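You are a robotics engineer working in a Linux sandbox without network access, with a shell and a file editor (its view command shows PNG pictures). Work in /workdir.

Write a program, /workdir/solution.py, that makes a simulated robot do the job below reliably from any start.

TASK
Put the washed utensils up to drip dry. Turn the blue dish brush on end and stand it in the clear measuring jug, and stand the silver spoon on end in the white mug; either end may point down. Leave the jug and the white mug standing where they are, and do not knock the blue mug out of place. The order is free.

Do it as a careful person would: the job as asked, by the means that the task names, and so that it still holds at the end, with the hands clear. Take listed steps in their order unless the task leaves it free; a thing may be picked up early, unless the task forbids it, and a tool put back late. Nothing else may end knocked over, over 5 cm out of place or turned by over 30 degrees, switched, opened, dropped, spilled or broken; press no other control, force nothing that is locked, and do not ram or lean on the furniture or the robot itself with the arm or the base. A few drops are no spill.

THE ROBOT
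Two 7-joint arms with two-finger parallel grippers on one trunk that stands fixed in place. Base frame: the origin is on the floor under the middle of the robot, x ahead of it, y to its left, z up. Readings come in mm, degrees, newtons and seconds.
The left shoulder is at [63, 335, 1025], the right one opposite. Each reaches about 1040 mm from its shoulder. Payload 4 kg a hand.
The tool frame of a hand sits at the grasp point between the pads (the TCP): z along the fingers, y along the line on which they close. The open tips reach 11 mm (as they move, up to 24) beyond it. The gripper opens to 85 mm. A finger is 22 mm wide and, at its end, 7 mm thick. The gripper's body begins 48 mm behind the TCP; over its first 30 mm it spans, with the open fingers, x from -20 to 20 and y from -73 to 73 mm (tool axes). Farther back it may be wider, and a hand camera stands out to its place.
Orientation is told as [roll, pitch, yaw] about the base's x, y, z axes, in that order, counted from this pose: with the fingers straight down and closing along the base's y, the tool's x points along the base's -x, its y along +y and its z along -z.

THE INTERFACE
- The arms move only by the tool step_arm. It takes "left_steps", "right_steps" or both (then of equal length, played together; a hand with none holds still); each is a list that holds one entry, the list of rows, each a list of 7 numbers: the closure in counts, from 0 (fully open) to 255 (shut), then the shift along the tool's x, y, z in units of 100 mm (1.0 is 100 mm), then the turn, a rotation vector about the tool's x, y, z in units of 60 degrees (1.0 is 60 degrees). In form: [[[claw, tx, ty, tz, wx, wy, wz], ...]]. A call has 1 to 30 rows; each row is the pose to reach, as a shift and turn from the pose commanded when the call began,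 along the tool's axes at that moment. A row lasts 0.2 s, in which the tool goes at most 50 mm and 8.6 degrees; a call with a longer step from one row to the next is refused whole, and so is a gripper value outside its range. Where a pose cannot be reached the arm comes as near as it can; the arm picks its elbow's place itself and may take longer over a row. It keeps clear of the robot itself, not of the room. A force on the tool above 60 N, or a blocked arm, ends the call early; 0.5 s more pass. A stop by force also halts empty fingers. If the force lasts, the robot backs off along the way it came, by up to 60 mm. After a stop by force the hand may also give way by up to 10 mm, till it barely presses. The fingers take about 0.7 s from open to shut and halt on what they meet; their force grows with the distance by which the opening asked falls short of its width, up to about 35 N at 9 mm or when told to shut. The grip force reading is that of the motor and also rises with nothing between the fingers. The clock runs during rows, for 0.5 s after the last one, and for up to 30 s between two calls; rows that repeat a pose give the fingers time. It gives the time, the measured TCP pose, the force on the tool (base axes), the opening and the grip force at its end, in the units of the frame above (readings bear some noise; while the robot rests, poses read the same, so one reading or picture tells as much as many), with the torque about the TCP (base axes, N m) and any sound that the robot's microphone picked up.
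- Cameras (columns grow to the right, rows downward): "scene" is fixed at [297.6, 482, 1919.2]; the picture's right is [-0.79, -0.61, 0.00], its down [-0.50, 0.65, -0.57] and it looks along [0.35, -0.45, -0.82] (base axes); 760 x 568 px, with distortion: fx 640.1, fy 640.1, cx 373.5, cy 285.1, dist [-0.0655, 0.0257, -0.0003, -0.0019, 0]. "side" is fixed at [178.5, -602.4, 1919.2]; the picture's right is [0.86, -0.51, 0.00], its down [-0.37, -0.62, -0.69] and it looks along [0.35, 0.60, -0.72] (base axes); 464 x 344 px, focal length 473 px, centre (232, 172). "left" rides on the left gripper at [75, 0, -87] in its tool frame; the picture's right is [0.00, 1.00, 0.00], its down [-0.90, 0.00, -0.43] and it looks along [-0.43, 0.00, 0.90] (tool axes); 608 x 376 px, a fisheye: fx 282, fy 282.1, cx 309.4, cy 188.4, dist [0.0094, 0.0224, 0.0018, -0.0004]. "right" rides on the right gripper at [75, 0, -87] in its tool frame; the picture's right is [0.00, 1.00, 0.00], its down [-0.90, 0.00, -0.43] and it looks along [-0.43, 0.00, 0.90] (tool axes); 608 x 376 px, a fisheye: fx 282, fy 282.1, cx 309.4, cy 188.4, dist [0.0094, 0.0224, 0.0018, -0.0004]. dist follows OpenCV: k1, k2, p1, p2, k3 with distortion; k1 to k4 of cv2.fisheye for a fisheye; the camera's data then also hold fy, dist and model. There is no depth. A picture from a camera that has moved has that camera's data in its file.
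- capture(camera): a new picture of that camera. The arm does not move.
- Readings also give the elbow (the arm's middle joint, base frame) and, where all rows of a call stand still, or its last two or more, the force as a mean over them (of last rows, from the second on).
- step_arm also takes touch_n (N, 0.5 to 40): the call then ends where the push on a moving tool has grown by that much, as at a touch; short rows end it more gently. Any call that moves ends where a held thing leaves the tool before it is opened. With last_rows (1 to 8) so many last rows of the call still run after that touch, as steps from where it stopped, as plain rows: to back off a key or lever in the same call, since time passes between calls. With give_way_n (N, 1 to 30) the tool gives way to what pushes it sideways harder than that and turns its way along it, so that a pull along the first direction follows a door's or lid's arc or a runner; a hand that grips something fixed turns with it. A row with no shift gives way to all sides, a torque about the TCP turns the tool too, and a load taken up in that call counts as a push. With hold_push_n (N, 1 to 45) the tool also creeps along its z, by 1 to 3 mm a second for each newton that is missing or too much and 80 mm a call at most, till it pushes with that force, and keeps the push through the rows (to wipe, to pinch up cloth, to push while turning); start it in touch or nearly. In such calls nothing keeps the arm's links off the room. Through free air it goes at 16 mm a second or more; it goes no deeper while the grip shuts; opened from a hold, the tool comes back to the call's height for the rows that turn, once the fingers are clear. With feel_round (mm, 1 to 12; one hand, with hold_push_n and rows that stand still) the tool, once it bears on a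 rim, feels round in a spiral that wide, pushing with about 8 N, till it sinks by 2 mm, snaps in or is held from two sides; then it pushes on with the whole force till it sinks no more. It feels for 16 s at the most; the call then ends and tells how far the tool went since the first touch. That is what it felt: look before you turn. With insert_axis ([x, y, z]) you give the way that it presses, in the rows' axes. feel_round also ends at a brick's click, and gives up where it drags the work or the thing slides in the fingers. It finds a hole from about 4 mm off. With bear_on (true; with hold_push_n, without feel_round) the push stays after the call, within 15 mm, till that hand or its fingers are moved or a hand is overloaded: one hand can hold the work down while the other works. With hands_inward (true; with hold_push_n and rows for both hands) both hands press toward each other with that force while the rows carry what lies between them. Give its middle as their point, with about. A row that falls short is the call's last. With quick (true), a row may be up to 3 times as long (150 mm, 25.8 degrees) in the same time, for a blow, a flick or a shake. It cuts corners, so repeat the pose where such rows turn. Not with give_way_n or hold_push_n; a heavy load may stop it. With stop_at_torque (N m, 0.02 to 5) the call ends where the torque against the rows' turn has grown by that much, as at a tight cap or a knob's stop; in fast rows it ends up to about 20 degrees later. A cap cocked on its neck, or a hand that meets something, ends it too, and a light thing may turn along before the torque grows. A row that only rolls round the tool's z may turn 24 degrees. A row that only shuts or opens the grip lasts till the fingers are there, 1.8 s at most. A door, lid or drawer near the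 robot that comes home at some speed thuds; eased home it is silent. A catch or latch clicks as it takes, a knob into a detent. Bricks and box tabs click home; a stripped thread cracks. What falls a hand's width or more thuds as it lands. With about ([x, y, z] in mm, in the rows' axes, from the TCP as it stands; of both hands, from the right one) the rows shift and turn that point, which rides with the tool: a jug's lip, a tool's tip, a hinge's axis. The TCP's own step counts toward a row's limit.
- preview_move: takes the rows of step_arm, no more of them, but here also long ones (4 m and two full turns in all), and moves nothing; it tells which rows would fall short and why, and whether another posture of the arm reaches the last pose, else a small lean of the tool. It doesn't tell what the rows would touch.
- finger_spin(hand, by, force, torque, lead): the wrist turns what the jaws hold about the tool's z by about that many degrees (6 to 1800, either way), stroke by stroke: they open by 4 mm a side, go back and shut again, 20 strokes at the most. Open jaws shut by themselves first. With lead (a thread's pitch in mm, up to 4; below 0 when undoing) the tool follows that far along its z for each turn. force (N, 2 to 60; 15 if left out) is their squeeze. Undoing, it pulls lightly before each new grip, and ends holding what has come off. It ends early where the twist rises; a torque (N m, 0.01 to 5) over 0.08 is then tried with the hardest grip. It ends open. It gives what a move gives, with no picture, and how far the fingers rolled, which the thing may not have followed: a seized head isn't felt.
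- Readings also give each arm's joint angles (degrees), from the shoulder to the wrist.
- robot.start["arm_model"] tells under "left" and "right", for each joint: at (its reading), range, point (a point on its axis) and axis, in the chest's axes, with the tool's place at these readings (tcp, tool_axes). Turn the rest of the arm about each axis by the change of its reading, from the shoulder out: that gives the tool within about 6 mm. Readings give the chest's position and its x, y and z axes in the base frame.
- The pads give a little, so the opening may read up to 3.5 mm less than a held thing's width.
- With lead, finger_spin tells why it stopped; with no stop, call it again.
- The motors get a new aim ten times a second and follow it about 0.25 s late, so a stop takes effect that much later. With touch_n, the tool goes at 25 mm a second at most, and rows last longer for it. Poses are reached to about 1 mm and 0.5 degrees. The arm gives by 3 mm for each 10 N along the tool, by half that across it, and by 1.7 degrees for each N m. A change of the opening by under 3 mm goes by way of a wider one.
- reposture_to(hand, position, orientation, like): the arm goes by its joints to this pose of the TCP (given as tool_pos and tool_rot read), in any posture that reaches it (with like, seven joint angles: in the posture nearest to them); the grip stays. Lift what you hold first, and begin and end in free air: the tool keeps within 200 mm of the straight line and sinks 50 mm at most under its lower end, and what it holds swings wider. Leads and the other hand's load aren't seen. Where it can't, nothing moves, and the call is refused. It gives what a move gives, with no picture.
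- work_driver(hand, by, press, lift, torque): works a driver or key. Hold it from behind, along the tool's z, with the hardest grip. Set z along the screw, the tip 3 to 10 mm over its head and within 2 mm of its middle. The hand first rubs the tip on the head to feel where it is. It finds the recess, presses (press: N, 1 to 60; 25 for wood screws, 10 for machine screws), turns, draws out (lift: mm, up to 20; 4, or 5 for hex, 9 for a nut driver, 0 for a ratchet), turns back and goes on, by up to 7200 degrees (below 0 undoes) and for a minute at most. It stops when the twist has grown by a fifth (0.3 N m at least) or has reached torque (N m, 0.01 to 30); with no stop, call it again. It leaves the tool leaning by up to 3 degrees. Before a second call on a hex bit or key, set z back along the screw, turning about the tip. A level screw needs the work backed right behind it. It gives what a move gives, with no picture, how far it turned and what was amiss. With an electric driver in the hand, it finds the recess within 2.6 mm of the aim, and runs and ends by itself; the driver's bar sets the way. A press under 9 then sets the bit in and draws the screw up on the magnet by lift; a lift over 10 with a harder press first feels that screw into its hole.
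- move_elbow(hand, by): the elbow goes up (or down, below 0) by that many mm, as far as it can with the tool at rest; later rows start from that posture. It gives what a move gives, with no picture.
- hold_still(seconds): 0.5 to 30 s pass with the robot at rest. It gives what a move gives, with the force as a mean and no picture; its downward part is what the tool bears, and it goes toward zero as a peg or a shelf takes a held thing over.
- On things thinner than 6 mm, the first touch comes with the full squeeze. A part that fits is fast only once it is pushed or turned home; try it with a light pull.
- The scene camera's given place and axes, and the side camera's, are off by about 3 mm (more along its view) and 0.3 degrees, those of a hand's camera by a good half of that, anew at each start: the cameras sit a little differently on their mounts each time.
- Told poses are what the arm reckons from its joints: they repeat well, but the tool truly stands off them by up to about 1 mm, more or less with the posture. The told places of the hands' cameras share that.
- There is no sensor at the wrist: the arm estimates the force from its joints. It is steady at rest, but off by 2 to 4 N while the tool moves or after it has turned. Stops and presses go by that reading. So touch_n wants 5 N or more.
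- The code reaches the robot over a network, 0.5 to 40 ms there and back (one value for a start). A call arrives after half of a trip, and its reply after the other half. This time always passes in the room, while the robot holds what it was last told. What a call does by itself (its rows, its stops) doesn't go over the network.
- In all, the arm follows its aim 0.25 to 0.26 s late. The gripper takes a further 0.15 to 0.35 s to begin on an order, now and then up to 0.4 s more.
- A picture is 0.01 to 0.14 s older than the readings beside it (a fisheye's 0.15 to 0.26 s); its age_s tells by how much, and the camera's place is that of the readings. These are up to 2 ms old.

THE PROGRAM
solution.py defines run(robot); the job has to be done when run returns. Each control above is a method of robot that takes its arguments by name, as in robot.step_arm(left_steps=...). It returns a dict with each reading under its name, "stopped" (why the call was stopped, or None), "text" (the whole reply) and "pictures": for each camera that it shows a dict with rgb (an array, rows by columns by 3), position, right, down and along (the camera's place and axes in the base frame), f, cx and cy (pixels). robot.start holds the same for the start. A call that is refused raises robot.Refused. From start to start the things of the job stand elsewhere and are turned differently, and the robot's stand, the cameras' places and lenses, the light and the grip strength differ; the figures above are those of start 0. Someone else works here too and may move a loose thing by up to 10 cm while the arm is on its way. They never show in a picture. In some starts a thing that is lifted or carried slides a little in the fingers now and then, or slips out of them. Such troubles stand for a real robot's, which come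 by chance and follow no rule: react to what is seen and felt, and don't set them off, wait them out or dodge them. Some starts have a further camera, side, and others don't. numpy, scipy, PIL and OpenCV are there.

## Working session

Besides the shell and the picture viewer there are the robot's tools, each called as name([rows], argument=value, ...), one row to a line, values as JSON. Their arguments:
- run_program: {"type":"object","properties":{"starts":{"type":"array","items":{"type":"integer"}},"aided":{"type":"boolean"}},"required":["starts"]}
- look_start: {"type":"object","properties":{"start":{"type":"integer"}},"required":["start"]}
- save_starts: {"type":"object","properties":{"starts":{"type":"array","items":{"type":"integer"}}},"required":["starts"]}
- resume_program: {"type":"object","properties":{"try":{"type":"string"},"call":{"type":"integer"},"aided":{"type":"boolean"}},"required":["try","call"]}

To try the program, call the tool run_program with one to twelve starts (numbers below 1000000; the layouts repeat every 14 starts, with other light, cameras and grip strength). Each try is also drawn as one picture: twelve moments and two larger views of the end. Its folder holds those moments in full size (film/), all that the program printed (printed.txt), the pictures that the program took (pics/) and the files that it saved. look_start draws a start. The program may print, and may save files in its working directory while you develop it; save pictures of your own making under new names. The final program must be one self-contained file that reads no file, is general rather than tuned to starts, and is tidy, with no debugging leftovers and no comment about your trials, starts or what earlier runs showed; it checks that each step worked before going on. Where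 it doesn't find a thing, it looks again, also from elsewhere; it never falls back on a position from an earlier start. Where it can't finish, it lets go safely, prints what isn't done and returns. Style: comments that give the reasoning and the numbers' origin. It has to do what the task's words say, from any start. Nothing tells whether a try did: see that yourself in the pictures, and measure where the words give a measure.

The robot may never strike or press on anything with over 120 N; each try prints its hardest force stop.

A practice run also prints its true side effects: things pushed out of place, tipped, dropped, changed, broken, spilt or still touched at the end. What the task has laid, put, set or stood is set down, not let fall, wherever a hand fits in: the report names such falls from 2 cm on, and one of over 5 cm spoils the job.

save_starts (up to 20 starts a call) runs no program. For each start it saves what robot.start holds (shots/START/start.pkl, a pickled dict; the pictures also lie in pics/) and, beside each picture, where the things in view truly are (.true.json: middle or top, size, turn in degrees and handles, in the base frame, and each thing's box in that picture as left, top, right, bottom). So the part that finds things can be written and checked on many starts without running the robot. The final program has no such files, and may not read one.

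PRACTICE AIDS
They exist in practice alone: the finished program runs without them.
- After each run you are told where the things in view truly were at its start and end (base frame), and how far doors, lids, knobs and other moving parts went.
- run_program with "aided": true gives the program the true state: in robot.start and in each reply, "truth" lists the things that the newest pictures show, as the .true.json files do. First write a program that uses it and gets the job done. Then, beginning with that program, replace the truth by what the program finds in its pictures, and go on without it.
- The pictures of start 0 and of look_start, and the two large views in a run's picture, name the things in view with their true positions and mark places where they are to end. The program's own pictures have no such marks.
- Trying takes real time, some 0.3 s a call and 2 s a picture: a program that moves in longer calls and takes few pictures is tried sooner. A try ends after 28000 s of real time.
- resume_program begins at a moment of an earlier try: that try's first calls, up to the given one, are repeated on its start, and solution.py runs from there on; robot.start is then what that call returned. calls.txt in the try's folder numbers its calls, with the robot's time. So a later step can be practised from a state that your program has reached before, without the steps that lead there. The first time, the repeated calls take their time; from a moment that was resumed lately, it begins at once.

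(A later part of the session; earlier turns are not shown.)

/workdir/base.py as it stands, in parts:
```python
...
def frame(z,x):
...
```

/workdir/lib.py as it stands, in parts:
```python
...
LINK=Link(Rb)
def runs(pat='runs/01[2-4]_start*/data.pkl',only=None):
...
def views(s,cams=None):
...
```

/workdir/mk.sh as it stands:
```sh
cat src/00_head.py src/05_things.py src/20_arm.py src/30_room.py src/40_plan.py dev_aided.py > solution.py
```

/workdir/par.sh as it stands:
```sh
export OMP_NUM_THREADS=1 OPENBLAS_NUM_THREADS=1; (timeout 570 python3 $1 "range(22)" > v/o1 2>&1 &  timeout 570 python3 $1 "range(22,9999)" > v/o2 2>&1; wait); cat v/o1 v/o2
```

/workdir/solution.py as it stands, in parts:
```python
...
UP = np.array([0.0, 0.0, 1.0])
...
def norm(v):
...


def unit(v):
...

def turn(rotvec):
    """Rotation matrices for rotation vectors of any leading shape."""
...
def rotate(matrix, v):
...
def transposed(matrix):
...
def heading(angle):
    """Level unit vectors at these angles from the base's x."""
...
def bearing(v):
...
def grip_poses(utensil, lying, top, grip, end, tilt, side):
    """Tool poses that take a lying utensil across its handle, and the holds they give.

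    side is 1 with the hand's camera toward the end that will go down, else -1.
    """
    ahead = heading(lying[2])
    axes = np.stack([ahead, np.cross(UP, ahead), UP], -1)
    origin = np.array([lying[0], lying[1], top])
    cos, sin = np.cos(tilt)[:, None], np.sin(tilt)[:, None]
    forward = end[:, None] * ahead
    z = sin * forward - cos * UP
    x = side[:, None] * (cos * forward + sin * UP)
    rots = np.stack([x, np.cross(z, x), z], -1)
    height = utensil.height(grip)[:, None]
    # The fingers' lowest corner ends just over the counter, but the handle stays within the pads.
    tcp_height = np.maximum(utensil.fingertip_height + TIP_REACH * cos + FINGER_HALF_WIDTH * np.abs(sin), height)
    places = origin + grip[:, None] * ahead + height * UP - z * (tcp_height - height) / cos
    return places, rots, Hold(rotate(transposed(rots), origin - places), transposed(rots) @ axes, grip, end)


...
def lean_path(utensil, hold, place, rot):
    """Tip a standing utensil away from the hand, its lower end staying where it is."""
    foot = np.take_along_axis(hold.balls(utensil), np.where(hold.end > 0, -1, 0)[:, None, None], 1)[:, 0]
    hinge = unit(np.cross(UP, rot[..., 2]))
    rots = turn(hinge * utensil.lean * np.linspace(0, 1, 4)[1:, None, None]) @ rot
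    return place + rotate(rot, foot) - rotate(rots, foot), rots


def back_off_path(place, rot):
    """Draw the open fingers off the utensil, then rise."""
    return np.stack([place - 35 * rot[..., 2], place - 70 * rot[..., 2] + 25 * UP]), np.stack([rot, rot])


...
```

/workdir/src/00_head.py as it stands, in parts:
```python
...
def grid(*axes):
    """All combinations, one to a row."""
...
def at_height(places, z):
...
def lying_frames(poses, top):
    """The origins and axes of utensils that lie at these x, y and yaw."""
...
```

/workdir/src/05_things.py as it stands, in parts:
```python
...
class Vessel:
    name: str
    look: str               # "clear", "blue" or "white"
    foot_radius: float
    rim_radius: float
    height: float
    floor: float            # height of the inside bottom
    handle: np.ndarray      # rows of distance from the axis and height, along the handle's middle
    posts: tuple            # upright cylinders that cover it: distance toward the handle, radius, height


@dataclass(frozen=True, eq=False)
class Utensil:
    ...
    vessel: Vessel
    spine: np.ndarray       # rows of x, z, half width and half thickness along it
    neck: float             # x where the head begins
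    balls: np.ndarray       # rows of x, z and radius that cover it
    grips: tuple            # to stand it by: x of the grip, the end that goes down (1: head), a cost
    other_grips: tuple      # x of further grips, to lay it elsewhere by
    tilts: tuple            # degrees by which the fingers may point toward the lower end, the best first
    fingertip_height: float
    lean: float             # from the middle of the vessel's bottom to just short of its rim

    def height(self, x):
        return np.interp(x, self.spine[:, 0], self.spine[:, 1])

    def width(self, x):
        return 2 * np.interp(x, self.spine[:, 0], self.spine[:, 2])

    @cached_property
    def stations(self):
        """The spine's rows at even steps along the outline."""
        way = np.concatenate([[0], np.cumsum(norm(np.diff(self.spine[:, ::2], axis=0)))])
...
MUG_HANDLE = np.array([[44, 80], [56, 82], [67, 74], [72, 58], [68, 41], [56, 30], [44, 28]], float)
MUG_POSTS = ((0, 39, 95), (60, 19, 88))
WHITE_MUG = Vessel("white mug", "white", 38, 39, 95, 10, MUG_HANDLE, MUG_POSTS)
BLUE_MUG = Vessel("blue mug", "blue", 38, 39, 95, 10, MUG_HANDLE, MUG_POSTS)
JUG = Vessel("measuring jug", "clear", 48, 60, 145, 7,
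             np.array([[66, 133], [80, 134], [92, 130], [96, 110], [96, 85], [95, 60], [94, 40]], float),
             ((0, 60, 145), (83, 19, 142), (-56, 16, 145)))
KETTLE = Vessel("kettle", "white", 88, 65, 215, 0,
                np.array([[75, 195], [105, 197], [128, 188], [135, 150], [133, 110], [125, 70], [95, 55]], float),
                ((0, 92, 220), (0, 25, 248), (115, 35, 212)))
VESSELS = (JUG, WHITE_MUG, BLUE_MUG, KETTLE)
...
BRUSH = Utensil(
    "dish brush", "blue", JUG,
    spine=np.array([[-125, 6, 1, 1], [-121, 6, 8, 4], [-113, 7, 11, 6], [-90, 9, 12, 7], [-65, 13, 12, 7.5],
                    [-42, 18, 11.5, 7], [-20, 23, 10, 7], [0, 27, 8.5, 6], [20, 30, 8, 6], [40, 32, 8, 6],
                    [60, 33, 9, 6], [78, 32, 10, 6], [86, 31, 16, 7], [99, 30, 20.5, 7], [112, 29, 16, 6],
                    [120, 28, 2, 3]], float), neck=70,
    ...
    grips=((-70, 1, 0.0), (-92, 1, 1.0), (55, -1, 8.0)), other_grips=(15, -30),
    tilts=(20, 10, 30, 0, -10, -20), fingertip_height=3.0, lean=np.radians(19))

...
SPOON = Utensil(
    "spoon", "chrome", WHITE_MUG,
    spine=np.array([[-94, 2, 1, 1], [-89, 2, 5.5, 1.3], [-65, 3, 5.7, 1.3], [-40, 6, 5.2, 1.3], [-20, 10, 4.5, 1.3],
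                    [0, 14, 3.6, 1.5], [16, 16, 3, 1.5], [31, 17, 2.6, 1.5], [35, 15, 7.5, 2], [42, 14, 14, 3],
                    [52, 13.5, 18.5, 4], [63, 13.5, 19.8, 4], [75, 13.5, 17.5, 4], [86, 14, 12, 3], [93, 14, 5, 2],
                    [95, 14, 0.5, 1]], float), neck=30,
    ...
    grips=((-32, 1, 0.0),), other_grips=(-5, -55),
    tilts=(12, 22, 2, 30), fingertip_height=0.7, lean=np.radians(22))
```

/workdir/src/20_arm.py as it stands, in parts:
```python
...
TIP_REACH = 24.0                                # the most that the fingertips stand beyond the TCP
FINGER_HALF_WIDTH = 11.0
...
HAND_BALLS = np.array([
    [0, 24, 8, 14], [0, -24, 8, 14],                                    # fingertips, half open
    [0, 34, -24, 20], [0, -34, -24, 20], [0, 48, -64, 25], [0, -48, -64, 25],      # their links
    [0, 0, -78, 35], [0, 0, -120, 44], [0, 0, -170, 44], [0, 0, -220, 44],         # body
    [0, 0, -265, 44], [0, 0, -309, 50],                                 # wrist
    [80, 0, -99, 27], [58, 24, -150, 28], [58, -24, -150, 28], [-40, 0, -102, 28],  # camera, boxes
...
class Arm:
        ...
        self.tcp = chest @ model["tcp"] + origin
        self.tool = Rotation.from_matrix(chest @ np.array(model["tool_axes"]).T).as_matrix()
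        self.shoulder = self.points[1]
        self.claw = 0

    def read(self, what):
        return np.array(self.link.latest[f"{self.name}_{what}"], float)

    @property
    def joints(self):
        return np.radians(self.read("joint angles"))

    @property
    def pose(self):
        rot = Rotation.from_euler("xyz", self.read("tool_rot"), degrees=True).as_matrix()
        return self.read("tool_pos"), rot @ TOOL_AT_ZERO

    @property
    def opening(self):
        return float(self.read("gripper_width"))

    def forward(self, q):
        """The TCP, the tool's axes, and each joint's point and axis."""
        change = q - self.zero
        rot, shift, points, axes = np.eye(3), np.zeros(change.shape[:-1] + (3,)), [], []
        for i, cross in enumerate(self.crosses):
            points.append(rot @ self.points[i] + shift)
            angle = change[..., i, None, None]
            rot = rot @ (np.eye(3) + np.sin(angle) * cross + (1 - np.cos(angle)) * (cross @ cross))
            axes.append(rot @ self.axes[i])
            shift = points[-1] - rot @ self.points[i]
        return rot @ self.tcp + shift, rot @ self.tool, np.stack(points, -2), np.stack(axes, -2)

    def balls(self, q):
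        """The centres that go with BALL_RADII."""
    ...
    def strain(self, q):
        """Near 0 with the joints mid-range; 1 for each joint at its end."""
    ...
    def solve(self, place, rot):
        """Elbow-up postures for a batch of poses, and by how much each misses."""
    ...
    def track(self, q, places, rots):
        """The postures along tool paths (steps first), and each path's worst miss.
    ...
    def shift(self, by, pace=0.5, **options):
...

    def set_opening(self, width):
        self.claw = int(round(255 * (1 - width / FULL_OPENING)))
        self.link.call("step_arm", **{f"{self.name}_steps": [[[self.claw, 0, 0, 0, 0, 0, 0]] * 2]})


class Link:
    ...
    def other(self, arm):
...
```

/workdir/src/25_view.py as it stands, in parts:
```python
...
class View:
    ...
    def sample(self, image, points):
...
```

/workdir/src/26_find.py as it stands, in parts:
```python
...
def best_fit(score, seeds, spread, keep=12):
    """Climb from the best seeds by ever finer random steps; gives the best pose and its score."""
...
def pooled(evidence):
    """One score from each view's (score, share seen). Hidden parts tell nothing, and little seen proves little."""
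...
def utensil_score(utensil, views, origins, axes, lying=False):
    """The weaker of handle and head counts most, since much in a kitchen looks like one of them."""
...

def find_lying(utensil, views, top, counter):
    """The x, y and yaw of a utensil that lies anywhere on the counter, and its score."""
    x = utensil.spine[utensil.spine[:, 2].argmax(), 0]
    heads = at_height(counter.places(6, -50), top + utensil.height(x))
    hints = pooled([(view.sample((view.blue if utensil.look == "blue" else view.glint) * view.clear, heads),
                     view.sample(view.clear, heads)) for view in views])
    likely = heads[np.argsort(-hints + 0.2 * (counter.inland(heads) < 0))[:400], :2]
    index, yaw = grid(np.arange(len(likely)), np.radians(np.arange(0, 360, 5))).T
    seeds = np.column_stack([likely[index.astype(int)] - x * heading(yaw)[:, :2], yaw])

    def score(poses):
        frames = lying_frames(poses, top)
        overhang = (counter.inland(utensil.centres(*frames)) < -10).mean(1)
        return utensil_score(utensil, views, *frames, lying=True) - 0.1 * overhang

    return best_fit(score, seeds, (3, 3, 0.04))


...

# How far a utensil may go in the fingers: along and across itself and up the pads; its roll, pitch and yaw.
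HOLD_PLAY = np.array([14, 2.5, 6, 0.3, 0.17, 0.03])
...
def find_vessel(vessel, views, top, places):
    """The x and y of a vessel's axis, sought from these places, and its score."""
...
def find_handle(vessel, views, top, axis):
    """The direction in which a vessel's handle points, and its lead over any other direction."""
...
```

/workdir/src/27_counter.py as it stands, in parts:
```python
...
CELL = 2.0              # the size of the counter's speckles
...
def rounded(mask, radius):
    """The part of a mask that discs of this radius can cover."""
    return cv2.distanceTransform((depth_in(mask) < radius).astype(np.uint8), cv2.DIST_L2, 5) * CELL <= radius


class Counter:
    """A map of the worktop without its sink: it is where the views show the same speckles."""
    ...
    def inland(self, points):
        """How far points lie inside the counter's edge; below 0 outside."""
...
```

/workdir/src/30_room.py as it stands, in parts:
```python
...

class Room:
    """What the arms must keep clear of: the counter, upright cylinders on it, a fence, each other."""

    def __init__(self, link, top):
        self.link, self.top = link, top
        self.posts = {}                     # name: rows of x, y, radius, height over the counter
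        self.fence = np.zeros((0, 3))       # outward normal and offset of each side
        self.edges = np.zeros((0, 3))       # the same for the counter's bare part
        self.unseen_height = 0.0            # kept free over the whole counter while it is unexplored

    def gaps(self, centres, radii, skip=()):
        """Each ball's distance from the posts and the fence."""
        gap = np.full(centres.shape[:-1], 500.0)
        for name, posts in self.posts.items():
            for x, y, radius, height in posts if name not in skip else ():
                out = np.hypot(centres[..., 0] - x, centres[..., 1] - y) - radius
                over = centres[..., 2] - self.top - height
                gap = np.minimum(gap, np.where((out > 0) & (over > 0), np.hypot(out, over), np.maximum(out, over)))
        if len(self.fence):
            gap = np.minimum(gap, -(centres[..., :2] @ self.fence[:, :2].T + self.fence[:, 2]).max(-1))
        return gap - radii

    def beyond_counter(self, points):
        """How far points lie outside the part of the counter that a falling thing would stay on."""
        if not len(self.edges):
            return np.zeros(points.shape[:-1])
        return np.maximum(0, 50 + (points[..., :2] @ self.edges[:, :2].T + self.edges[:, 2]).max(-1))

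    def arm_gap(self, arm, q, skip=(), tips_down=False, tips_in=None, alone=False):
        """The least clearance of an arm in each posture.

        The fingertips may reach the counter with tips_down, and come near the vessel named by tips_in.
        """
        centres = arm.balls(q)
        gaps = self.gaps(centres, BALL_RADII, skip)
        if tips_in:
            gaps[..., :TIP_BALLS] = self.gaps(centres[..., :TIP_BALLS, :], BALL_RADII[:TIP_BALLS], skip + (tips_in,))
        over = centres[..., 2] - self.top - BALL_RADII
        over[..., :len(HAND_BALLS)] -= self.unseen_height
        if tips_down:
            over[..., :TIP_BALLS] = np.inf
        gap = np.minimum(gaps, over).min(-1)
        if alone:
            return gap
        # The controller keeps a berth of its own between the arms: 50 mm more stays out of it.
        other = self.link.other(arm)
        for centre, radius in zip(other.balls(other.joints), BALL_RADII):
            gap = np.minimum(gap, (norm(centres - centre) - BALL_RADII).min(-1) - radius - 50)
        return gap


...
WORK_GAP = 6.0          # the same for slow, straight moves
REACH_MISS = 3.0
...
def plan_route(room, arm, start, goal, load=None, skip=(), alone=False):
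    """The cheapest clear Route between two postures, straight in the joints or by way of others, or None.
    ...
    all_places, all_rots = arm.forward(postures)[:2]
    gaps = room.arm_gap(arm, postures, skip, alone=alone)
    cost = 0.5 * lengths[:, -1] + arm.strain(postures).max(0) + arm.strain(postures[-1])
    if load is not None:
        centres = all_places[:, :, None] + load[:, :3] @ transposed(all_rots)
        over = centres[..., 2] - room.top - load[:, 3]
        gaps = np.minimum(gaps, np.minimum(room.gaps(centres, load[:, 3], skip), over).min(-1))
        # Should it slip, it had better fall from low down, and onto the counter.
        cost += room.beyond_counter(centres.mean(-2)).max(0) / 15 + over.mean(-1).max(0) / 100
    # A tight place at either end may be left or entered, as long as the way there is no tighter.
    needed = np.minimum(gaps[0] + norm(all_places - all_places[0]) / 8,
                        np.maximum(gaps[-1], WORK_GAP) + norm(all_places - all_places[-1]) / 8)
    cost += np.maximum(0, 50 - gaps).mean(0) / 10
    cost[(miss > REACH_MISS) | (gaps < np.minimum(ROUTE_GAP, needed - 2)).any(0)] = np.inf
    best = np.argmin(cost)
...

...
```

```bash
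cd /workdir; cp solution.py v/solution_aided_old.py; python3 - <<'EOF'
import re
def sub(f,a,b):
    s=open(f).read(); assert s.count(a)==1,(f,a,s.count(a)); open(f,'w').write(s.replace(a,b))
# things
f='src/05_things.py'
sub(f,'''    posts: tuple            # upright cylinders that cover it: distance toward the handle, radius, height
''','''    posts: tuple            # upright cylinders that cover it: distance toward the handle, radius, height
    least_score: float      # about two thirds of what a clear view of it scores
''')
sub(f,'''    lean: float             # from the middle of the vessel's bottom to just short of its rim
''','''    lean: float             # from the middle of the vessel's bottom to just short of its rim
    blind_cost: float       # of a grip from which the hand's camera doesn't see the lower end
    least_score: float      # about two thirds of what a clear view of it scores
''')
sub(f,'''        return 2 * np.interp(x, self.spine[:, 0], self.spine[:, 2])
''','''        """What fingers feel that grip it here."""
        return 2 * np.interp(x + np.array([-8, 8]), self.spine[:, 0], self.spine[:, 2]).max()
''')
sub(f,'"white", 38, 39, 95, 10, MUG_HANDLE, MUG_POSTS)','"white", 38, 39, 95, 10, MUG_HANDLE, MUG_POSTS, 0.5)')
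sub(f,'"blue", 38, 39, 95, 10, MUG_HANDLE, MUG_POSTS)','"blue", 38, 39, 95, 10, MUG_HANDLE, MUG_POSTS, 0.7)')
sub(f,'(-56, 16, 145)))','(-56, 16, 145)), 0.33)')
sub(f,'(115, 35, 212)))','(115, 35, 212)), 0.45)')
sub(f,'lean=np.radians(19))','lean=np.radians(19), blind_cost=0.0, least_score=0.42)')
sub(f,'lean=np.radians(22))','lean=np.radians(20), blind_cost=2.0, least_score=0.3)')
sub('src/27_counter.py','cv2.DIST_L2, 5) * CELL <= radius','cv2.DIST_L2, 5) <= radius / CELL')
# find
f='src/26_find.py'; s=open(f).read()
a=s.index('def find_lying'); b=s.index('# How far a utensil may go')
s=s[:a]+'''def find_lying(utensil, views, top, counter, expected=None):
    """The x, y and yaw of a utensil that lies anywhere on the counter, and its score."""
    x = utensil.spine[utensil.spine[:, 2].argmax(), 0]
    heads = at_height(counter.places(6, -50), top + utensil.height(x))
    hints = pooled([(view.sample((view.blue if utensil.look == "blue" else view.glint) * view.clear, heads),
                     view.sample(view.clear, heads)) for view in views])
    likely = heads[np.argsort(-hints + 0.2 * (counter.inland(heads) < 0))[:400], :2]
    index, yaw = grid(np.arange(len(likely)), np.radians(np.arange(0, 360, 5))).T
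    seeds = np.column_stack([likely[index.astype(int)] - x * heading(yaw)[:, :2], yaw])
    if expected is not None:
        seeds = np.concatenate([seeds, expected + np.random.default_rng(0).normal(size=(3000, 3)) * [6, 6, 0.05]])

    def bonus(poses):
        """Where it was seen before wins a close contest."""
        return 0.0 if expected is None else 0.08 * np.exp(-(lying_apart(poses, expected) / 25) ** 2)

    def score(poses):
        frames = lying_frames(poses, top)
        overhang = (counter.inland(utensil.centres(*frames)) < -10).mean(1)
        return utensil_score(utensil, views, *frames, lying=True) - 0.1 * overhang + bonus(poses)

    pose, value = best_fit(score, seeds, (3, 3, 0.03), keep=24)
    return pose, value - bonus(pose)


def lying_apart(poses, other):
    """How far lying poses differ, a turn counted at 100 mm from the middle."""
    return np.hypot(norm(poses[..., :2] - other[:2]), 100 * norm(heading(poses[..., 2]) - heading(other[2])))


'''+s[b:]
open(f,'w').write(s)
# arm
f='src/20_arm.py'
sub(f,'''    def set_opening(self, width):''','''    def feel_down(self, depth):
        """Go down by depth at most; tells whether the tool came to bear on something.

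        The estimated force drifts by as much as a touch, so only a second stop at the same height counts.
        """
        goal, last = self.pose[0][2] - depth, np.inf
        while self.pose[0][2] > goal + 1 and self.shift((goal - self.pose[0][2]) * UP, 0.08, touch_n=5):
            if last - self.pose[0][2] < 2.5:
                return True
            last = self.pose[0][2]
        return False

    def set_opening(self, width):''')
sub(f,'''    def forward(self, q):''','''    @property
    def holding(self):
        """The thinnest that can be between the fingers is the spoon's handle on edge, 2.6 mm."""
        return self.claw == 255 and self.opening > 1.2

    def forward(self, q):''')
# room
f='src/30_room.py'; s=open(f).read()
a=s.index('class Room'); b=s.index('    def gaps(')
s=s[:a]+'''USUAL_TOP = 900.0       # a kitchen counter's standard height, until this one's is measured
UNSEEN_HEIGHT = 255.0   # a kettle's; kept free over the counter until it has been surveyed


class Room:
    """What the arms must keep clear of: the counter, upright cylinders on it, a fence, each other."""

    def __init__(self, link):
        self.link = link
        self.top = USUAL_TOP
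        self.counter = None
        self.vessels = {}                   # vessel: x, y and the direction of its handle
        self.posts = {}                     # thing: rows of x, y, radius, height over the counter
        self.fence = np.zeros((0, 3))       # outward normal and offset of each side

    def set_counter(self, counter):
        """The fence goes round the robot, the vessels and the wide part of the counter: wall and tap stay outside."""
        self.counter = counter
        parts, _ = ndimage.label(rounded(counter.depth > 0, 60))
        wide = counter.plane[parts == np.bincount(parts.ravel(), parts.ravel() > 0).argmax()]
        discs = [arm.shoulder + 350 * RING for arm in self.link.arms]
        discs += [self.rim(vessel) + (vessel.rim_radius + 20) * RING for vessel in self.vessels]
        self.fence = ConvexHull(np.concatenate([wide, *discs])[:, :2]).equations

    def set_vessel(self, vessel, place):
        self.vessels[vessel] = place
        self.posts[vessel] = [(*(place + out * heading(place[2]))[:2], *size) for out, *size in vessel.posts]

    def set_lying(self, utensil, pose):
        centres = utensil.centres(*lying_frames(pose, 0.0))
        self.posts[utensil] = [(x, y, radius + 6, z + radius) for (x, y, z), radius in zip(centres, utensil.balls[:, 2])]

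    def set_standing(self, utensil):
        """It may come to lean any way, its upper end up to 80 mm off the vessel's axis."""
        self.posts[utensil] = [(*self.vessels[utensil.vessel][:2], 80, np.ptp(utensil.spine[:, 0]))]

    def rim(self, vessel):
        return at_height(self.vessels[vessel], self.top + vessel.height)

'''+s[b:]
s=s.replace('''        for name, posts in self.posts.items():
            for x, y, radius, height in posts if name not in skip else ():''','''        for thing, posts in self.posts.items():
            for x, y, radius, height in posts if thing not in skip else ():''')
a=s.index('    def beyond_counter'); b=s.index('    def arm_gap(')
s=s[:a]+s[b:]
s=s.replace("over[..., :len(HAND_BALLS)] -= self.unseen_height","over[..., :len(HAND_BALLS)] -= 0 if self.counter else UNSEEN_HEIGHT")
s=s.replace("come near the vessel named by tips_in","come near the vessel tips_in")
s=s.replace("cost += room.beyond_counter(centres.mean(-2)).max(0) / 15 + over.mean(-1).max(0) / 100",
"off_counter = np.maximum(0, 50 - room.counter.inland(centres.mean(-2)))\n        cost += (off_counter.max(0) + off_counter.mean(0)) / 15 + over.mean(-1).max(0) / 100")
open(f,'w').write(s)
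EOF
cat > src/40_plan.py <<'EOF'
# ---------------------------------------------------------------- planning a pick and a stand

GRIP_OPENING = 44.0     # 10 mm to spare on each side of the brush's handle
POISE = 55.0            # the hand waits this far over its grip for a last look
LIFT = 35.0             # and lifts by this much before it sets off
HOVER = 28.0            # the lower end waits this far over the rim


@dataclass
class Hold:
    """How a utensil lies in the tool frame. The arrays have a leading axis, for many candidates."""
    origin: np.ndarray
    axes: np.ndarray
    grip: np.ndarray        # x of the grip on the utensil
    end: np.ndarray         # 1 if the head is to go down, else -1

    def pick(self, index):
        return Hold(self.origin[index], self.axes[index], self.grip[index], self.end[index])

    def load(self, utensil):
        """The first candidate's balls, as plan_route takes them."""
        return np.column_stack([utensil.centres(self.origin[0], self.axes[0]), utensil.balls[:, 2]])

    def foot(self, utensil):
        """The centre and radius of the ball at the lower end, and the direction to it from the grip."""
        x, z, radius = utensil.balls[np.where(self.end > 0, -1, 0)].T
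        down = unit(np.column_stack([x - self.grip, 0 * x, z - utensil.height(self.grip)]))
        return self.origin + rotate(self.axes, np.column_stack([x, 0 * x, z])), radius, rotate(self.axes, down)


@dataclass
class Way:
    """A way to take a utensil."""
    cost: float
    arm: Arm
    grip: np.ndarray        # a row of grip_table
    poised: np.ndarray      # the posture over it
    spot: np.ndarray = None     # x, y and yaw to lay it at, if it can't be stood from where it lies


def grip_table(utensil, grips, tilts):
    """Rows of x on the utensil, the end that goes down, the fingers' tilt toward it, side and cost.

    side is 1 with the hand's camera toward that end, else -1.
    """
    return np.array([(x, end, np.radians(tilt), side, cost + 0.3 * rank + utensil.blind_cost * (side < 0))
                     for x, end, cost in grips for rank, tilt in enumerate(tilts) for side in (1, -1)])


def fingertip_drop(tilt, reach=TIP_REACH):
    """How far the fingers' lowest corner lies under the TCP."""
    return reach * np.cos(tilt) + FINGER_HALF_WIDTH * np.abs(np.sin(tilt))


def grip_poses(utensil, lying, top, grips):
    """Tool poses that take a lying utensil across its handle, and the holds they give."""
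    count = max(lying.size // 3, grips.size // 5)
    origins, axes = lying_frames(np.broadcast_to(lying, (count, 3)), top)
    grip, end, tilt, side, _ = np.broadcast_to(grips, (count, 5)).T[..., None]
    forward = end * axes[..., 0]
    z = np.sin(tilt) * forward - np.cos(tilt) * UP
    x = side * (np.cos(tilt) * forward + np.sin(tilt) * UP)
    rots = np.stack([x, np.cross(z, x), z], -1)
    height = utensil.height(grip)
    # The fingertips end just over the counter, unless the handle would then lie behind the TCP.
    tcp_height = np.maximum(utensil.fingertip_height + fingertip_drop(tilt), height)
    places = origins + grip * axes[..., 0] + height * UP - z * (tcp_height - height) / np.cos(tilt)
    return places, rots, Hold(rotate(transposed(rots), origins - places), transposed(rots) @ axes, grip[:, 0], end[:, 0])


def reach_costs(room, arm, utensil, lying, grips, start=None):
    """For lying poses and grips: the postures poised over them, those after the lift, and the costs."""
    places, rots, _ = grip_poses(utensil, lying, room.top, grips)
    start = arm.solve(places + POISE * UP, rots)[0] if start is None else start
    way = places + np.array([POISE, LIFT, 15, -4, LIFT])[:, None, None] * UP
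    postures, miss = arm.track(start, way, np.stack([rots] * len(way)))
    gaps = room.arm_gap(arm, postures, skip=(utensil,), tips_down=True, alone=True).min(0)
    return postures[0], postures[-1], work_cost(arm, postures, miss, gaps)


def work_cost(arm, postures, miss, gaps):
    """Infinite where it can't be done. Joints near their ends and narrow gaps leave nothing for corrections."""
    cost = 3 * arm.strain(postures).max(0) + np.maximum(0, 30 - gaps) / 8
    return np.where((miss < REACH_MISS) & (gaps > WORK_GAP), cost, np.inf)


def hover_poses(room, utensil, hold, azimuth):
    """Tool poses with the utensil upright over its vessel and the fingers pointing along azimuth."""
    foot, radius, down = hold.foot(utensil)
    ahead = unit(UP - down * down[:, 2:])           # the tool's z, square to the utensil
    away = heading(azimuth)
    rots = (np.stack([away, np.cross(-UP, away), np.broadcast_to(-UP, away.shape)], -1)
            @ np.stack([ahead, np.cross(down, ahead), down], -2))
    return room.rim(utensil.vessel) + (HOVER + radius[:, None]) * UP - rotate(rots, foot), rots


def lean_path(utensil, hold, places, rots):
    """Tip a standing utensil away from the hand, its lower end staying where it is."""
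    foot = hold.foot(utensil)[0]
    hinge = unit(np.cross(UP, rots[..., 2]))
    leaned = turn(hinge * utensil.lean * np.linspace(0, 1, 4)[1:, None, None]) @ rots
    return places + rotate(rots, foot) - rotate(leaned, foot), leaned


def back_off_path(place, rot):
    """Draw the open fingers off the utensil, then rise."""
    return np.stack([place - 35 * rot[..., 2], place - 70 * rot[..., 2] + 25 * UP]), np.stack([rot, rot])


def stand_cost(room, arm, utensil, hold, q, alone=True):
    """What it costs to go down from hovering postures, lean and back off."""
    vessel = utensil.vessel
    places, rots = arm.forward(q)[:2]
    down = places - np.linspace(0, HOVER + vessel.height - vessel.floor, 6)[:, None, None] * UP, np.stack([rots] * 6)
    lean = lean_path(utensil, hold, down[0][-1], rots)
    back = back_off_path(lean[0][-1], lean[1][-1])
    postures, miss = arm.track(q, *(np.concatenate(parts) for parts in zip(down, lean, back)))
    return work_cost(arm, postures, miss, room.arm_gap(arm, postures, (utensil,), tips_in=vessel, alone=alone).min(0))


def hover_choices(room, arm, utensil, holds):
    """For each hold: the hovering postures from all sides, and their costs."""
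    azimuths = bearing(room.rim(utensil.vessel) - arm.shoulder) + np.radians(np.arange(-120, 121, 10))
    count = len(holds.grip)
    holds = holds.pick(np.repeat(np.arange(count), len(azimuths)))
    q, miss = arm.solve(*hover_poses(room, utensil, holds, np.tile(azimuths, count)))
    cost = np.where(miss < 1, stand_cost(room, arm, utensil, holds, q), np.inf)
    return q.reshape(count, -1, 7), cost.reshape(count, -1)


def cheapest(costs, count):
    """The indices of the lowest finite costs."""
    order = np.argsort(costs)[:count]
    return order[np.isfinite(costs[order])]


def plan_carry(room, arm, utensil, hold, start, spot=None, grip=None):
    """A Route for a held utensil to a hover from which it can be stood, or to over a spot; else None."""
    load = hold.load(utensil)
    if spot is not None:
        route = plan_route(room, arm, start, reach_costs(room, arm, utensil, spot, grip)[1][0], load, (utensil,))
        return route if route and np.isfinite(reach_costs(room, arm, utensil, spot, grip, route.end)[2][0]) else None
    (goals,), (costs,) = hover_choices(room, arm, utensil, hold)
    routes = []
    for i in cheapest(costs + 0.5 * norm(goals - start), 6):
        route = plan_route(room, arm, start, goals[i], load, (utensil,))
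        if route:
            route.cost += stand_cost(room, arm, utensil, hold, route.end[None])[0]
            routes += [route] if np.isfinite(route.cost) else []
        if len(routes) == 2:
            break
    return min(routes, key=lambda route: route.cost, default=None)


def free_spots(room, utensil):
    """Poses in which the utensil would lie wholly on the counter, with room round it."""
    places = room.counter.places(40, 50)
    index, yaw = grid(np.arange(len(places)), np.radians(np.arange(0, 360, 30))).T
    spots = np.column_stack([places[index.astype(int)], yaw])
    centres = utensil.centres(*lying_frames(spots, room.top))
    gaps = np.minimum(room.gaps(centres, utensil.balls[:, 2], (utensil,)), room.counter.inland(centres))
    return spots[gaps.min(1) > 35]


def plan_relays(room, utensil, lying, standing):
    """Ways to lay the utensil where it can be taken better. standing: for each arm, grips and their costs."""
    spots = free_spots(room, utensil)
    if not len(spots):
        return []
    onward = np.full(len(spots), np.inf)
    for arm, grips, costs in standing:
        for side in (1, -1):
            for i in cheapest(np.where(grips[:, 3] == side, costs, np.inf), 2):
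                onward = np.minimum(onward, costs[i] + reach_costs(room, arm, utensil, spots, grips[i])[2])
    # A short way leaves it less time to slip, and mid-counter it is safest from being pushed off.
    onward += lying_apart(spots, lying) / 300 + np.maximum(0, 130 - room.counter.inland(spots)) / 100
    best = cheapest(onward, 150)
    grips = grip_table(utensil, [(x, 1, 0.0) for x in utensil.other_grips], (0, 15, -15, 30, -30))
    ways = []
    for arm in room.link.arms if len(best) else ():
        poised, lifted, costs = reach_costs(room, arm, utensil, lying, grips)
        costs += grips[:, 4]
        for i in cheapest(costs, 4):
            _, there, laying = reach_costs(room, arm, utensil, spots[best], grips[i])
            # A second pick is a second chance for things to go wrong: 2 more.
            totals = 2 + costs[i] + 0.3 * norm(there - lifted[i]) + laying + onward[best]
            ways += [Way(totals[k], arm, grips[i], poised[i], spots[best[k]]) for k in cheapest(totals, 2)]
    return ways


def plan_ways(room, utensil, lying):
    """Ways to take a lying utensil, the best first."""
    grips = grip_table(utensil, utensil.grips, utensil.tilts)
    holds = grip_poses(utensil, lying, room.top, grips)[2]
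    ways, standing = [], []
    for arm in room.link.arms:
        poised, lifted, costs = reach_costs(room, arm, utensil, lying, grips)
        hovering, stand_costs = hover_choices(room, arm, utensil, holds)
        costs += grips[:, 4] + (stand_costs + 0.5 * norm(hovering - lifted[:, None])).min(1)
        ways += [Way(costs[i], arm, grips[i], poised[i]) for i in cheapest(costs, 6)]
        standing.append((arm, grips, grips[:, 4] + stand_costs.min(1)))
    # Laying it elsewhere first never costs under 5, so that is only worked out when needed.
    yield from sorted((way for way in ways if way.cost < 5), key=lambda way: way.cost)
    others = [way for way in ways if way.cost >= 5] + plan_relays(room, utensil, lying, standing)
    yield from sorted(others, key=lambda way: way.cost)
EOF
cat > t5.py <<'EOF'
from lib import *
import itertools
def build(n,d):
    V=[v for s in d[:5] if s['tag'] in('park','survey') for v in views(s)]; T=d[0]['truth']; LINK.latest=d[0]['latest']
    mid=np.mean([T[k]['centre'] for k in('dish brush','blue mug','measuring jug')],0); mid[2]=912
    C=Counter(V,mid); room=Room(LINK); room.top=910
    for v in (JUG,WHITE_MUG,BLUE_MUG): room.set_vessel(v,np.array([*T[v.name]['axis_at'][:2],np.radians(T[v.name]['yaw'])]))
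    p,sc=find_vessel(KETTLE,V,910,C.places(8,-200)); room.set_vessel(KETTLE,np.array([*p,find_handle(KETTLE,V,910,p)[0]]))
    room.set_counter(C); L={u:np.array([*T[u.name]['centre'][:2],np.radians(T[u.name]['yaw'])]) for u in(BRUSH,SPOON)}
    for u in L: room.set_lying(u,L[u])
    return room,L
if __name__=='__main__':
  for n,d in runs(only=eval(sys.argv[1])):
    room,L=build(n,d)
    for u in(BRUSH,SPOON):
        t0=time.time(); out=''
        for w in itertools.islice(plan_ways(room,u,L[u]),3):
            _,lifted,c=reach_costs(room,w.arm,u,L[u],w.grip); r=plan_carry(room,w.arm,u,grip_poses(u,L[u],910,w.grip)[2],lifted[0],w.spot,w.grip)
            out+=' | %.1f%s x%d t%.0f s%d %s/%.1f'%(w.cost,w.arm.name[0],w.grip[0],np.degrees(w.grip[2]),w.grip[3],'' if w.spot is None else 'RELAY %d %d %d'%(*w.spot[:2],np.degrees(w.spot[2])),getattr(r,'cost',99))
        print(n,u.name[:5],'%.0fs'%(time.time()-t0),out,flush=True); room.set_standing(u)
EOF
sh par.sh t5.py
```

```text
1 dish  5s  | 3.3l x-70 t20 s-1 /5.0 | 3.5l x-70 t20 s1 /5.5 | 3.5l x-70 t10 s-1 /5.4
1 spoon 2s  | 1.7r x-32 t12 s1 /6.4 | 2.1r x-32 t22 s1 /8.1 | 3.0r x-32 t30 s1 /8.8
5 dish  3s  | 1.3r x-70 t20 s-1 /5.1 | 1.4r x-70 t20 s1 /5.3 | 1.7r x-70 t10 s-1 /5.4
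5 spoon 2s  | 1.8r x-32 t12 s1 /5.4 | 2.0r x-32 t22 s1 /6.5 | 2.9r x-32 t30 s1 /7.8
14 dish  3s  | 9.5r x15 t-15 s-1 RELAY 601 -37 300/6.5 | 9.7r x-30 t-30 s-1 RELAY 601 -37 300/6.6 | 10.5r x15 t-30 s-1 RELAY 601 -37 300/6.7
14 spoon 2s  | 1.5l x-32 t12 s1 /7.1 | 1.8l x-32 t22 s1 /6.9 | 2.0r x-32 t12 s1 /7.0
16 dish  5s  | 5.3l x-92 t0 s-1 /5.4 | 5.7l x15 t0 s1 RELAY 660 140 90/4.2 | 5.8l x15 t15 s1 RELAY 660 -59 0/3.7
16 spoon 2s  | 1.9r x-32 t12 s1 /9.5 | 2.5r x-32 t22 s1 /9.7 | 3.4r x-32 t2 s1 /10.5
17 dish  4s  | 2.3r x-70 t10 s-1 /6.5 | 3.7r x-92 t10 s-1 /6.7 | 3.7r x-92 t0 s-1 /6.4
17 spoon 2s  | 1.8r x-32 t12 s1 /14.7 | 2.2r x-32 t22 s1 /14.5 | 3.3r x-32 t2 s1 /16.0
18 dish  3s  | 5.3r x15 t0 s-1 RELAY 651 -97 90/5.3 | 5.4r x15 t0 s1 RELAY 651 -97 90/4.7 | 5.6r x15 t0 s1 RELAY 651 -57 90/4.7
18 spoon 2s  | 1.8r x-32 t12 s1 /5.1 | 2.2r x-32 t22 s1 /6.3 | 3.0r x-32 t30 s1 /6.3
20 dish  3s  | 5.0l x-30 t15 s1 RELAY 647 -123 300/2.2 | 5.3l x-30 t15 s1 RELAY 727 -3 0/3.6 | 5.4r x15 t-15 s-1 RELAY 647 -123 300/2.4
20 spoon 2s  | 2.1r x-32 t22 s1 /6.3 | 2.2r x-32 t12 s1 /6.2 | 3.0r x-32 t30 s1 /6.3
21 dish  4s  | 4.1r x-92 t0 s-1 /4.8 | 4.7r x-70 t0 s-1 /6.6 | 5.8r x15 t0 s-1 RELAY 634 -112 300/2.1
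21 spoon 2s  | 1.7r x-32 t12 s1 /8.0 | 2.1r x-32 t22 s1 /8.9 | 3.0r x-32 t30 s1 /9.6
22 dish  3s  | 3.4l x-92 t20 s-1 /6.0 | 3.8r x-70 t20 s-1 /6.9 | 4.1l x-92 t20 s1 /7.1
22 spoon 2s  | 2.3l x-32 t12 s1 /9.7 | 2.6l x-32 t22 s1 /9.8 | 3.3l x-32 t30 s1 /9.7
23 dish  4s  | 4.9l x-70 t10 s-1 /7.5 | 5.1l x-70 t0 s-1 /7.5 | 6.0l x15 t0 s-1 RELAY 583 452 90/2.4
23 spoon 2s  | 1.9r x-32 t22 s1 /12.6 | 2.1l x-32 t12 s1 /11.7 | 2.4l x-32 t22 s1 /10.8
24 dish  4s  | 5.9r x-70 t0 s-1 /7.5 | 6.2r x-92 t-10 s-1 /7.1 | 7.9l x15 t15 s1 RELAY 641 37 330/2.1
24 spoon 2s  | 1.7r x-32 t12 s1 /5.8 | 2.1r x-32 t22 s1 /6.6 | 3.0r x-32 t30 s1 /6.6
25 dish  3s  | 1.5l x-70 t20 s-1 /5.6 | 2.2l x-70 t10 s-1 /6.5 | 2.3l x-70 t20 s1 /6.5
25 spoon 2s  | 1.9l x-32 t12 s1 /5.2 | 2.0l x-32 t22 s1 /5.0 | 2.5r x-32 t22 s1 /5.7
26 dish  5s  | 3.9r x-70 t10 s-1 /8.2 | 4.6r x-92 t0 s-1 /8.3 | 5.2r x-70 t0 s-1 /10.2
26 spoon 2s  | 1.8l x-32 t12 s1 /5.1 | 2.9r x-32 t12 s1 /5.4 | 3.5l x-32 t2 s1 /6.1
27 dish  3s  | 8.0l x-30 t15 s1 RELAY 726 -36 0/3.3 | 8.7l x15 t30 s1 RELAY 726 -36 0/3.2 | 9.3l x-30 t15 s1 RELAY 766 3 0/3.3
27 spoon 2s  | 1.8r x-32 t12 s1 /4.1 | 1.9r x-32 t22 s1 /4.0 | 2.7l x-32 t12 s1 /4.8
29 dish  5s  | 3.3l x-70 t20 s-1 /4.8 | 3.5l x-70 t20 s1 /5.2 | 3.5l x-70 t10 s-1 /5.0
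29 spoon 2s  | 1.7r x-32 t12 s1 /7.1 | 2.1r x-32 t22 s1 /8.6 | 3.0r x-32 t30 s1 /7.9
33 dish  3s  | 1.3r x-70 t20 s-1 /5.1 | 1.4r x-70 t20 s1 /5.3 | 1.7r x-70 t10 s-1 /5.4
33 spoon 2s  | 1.8r x-32 t12 s1 /5.3 | 2.0r x-32 t22 s1 /6.3 | 2.9r x-32 t30 s1 /7.6
```

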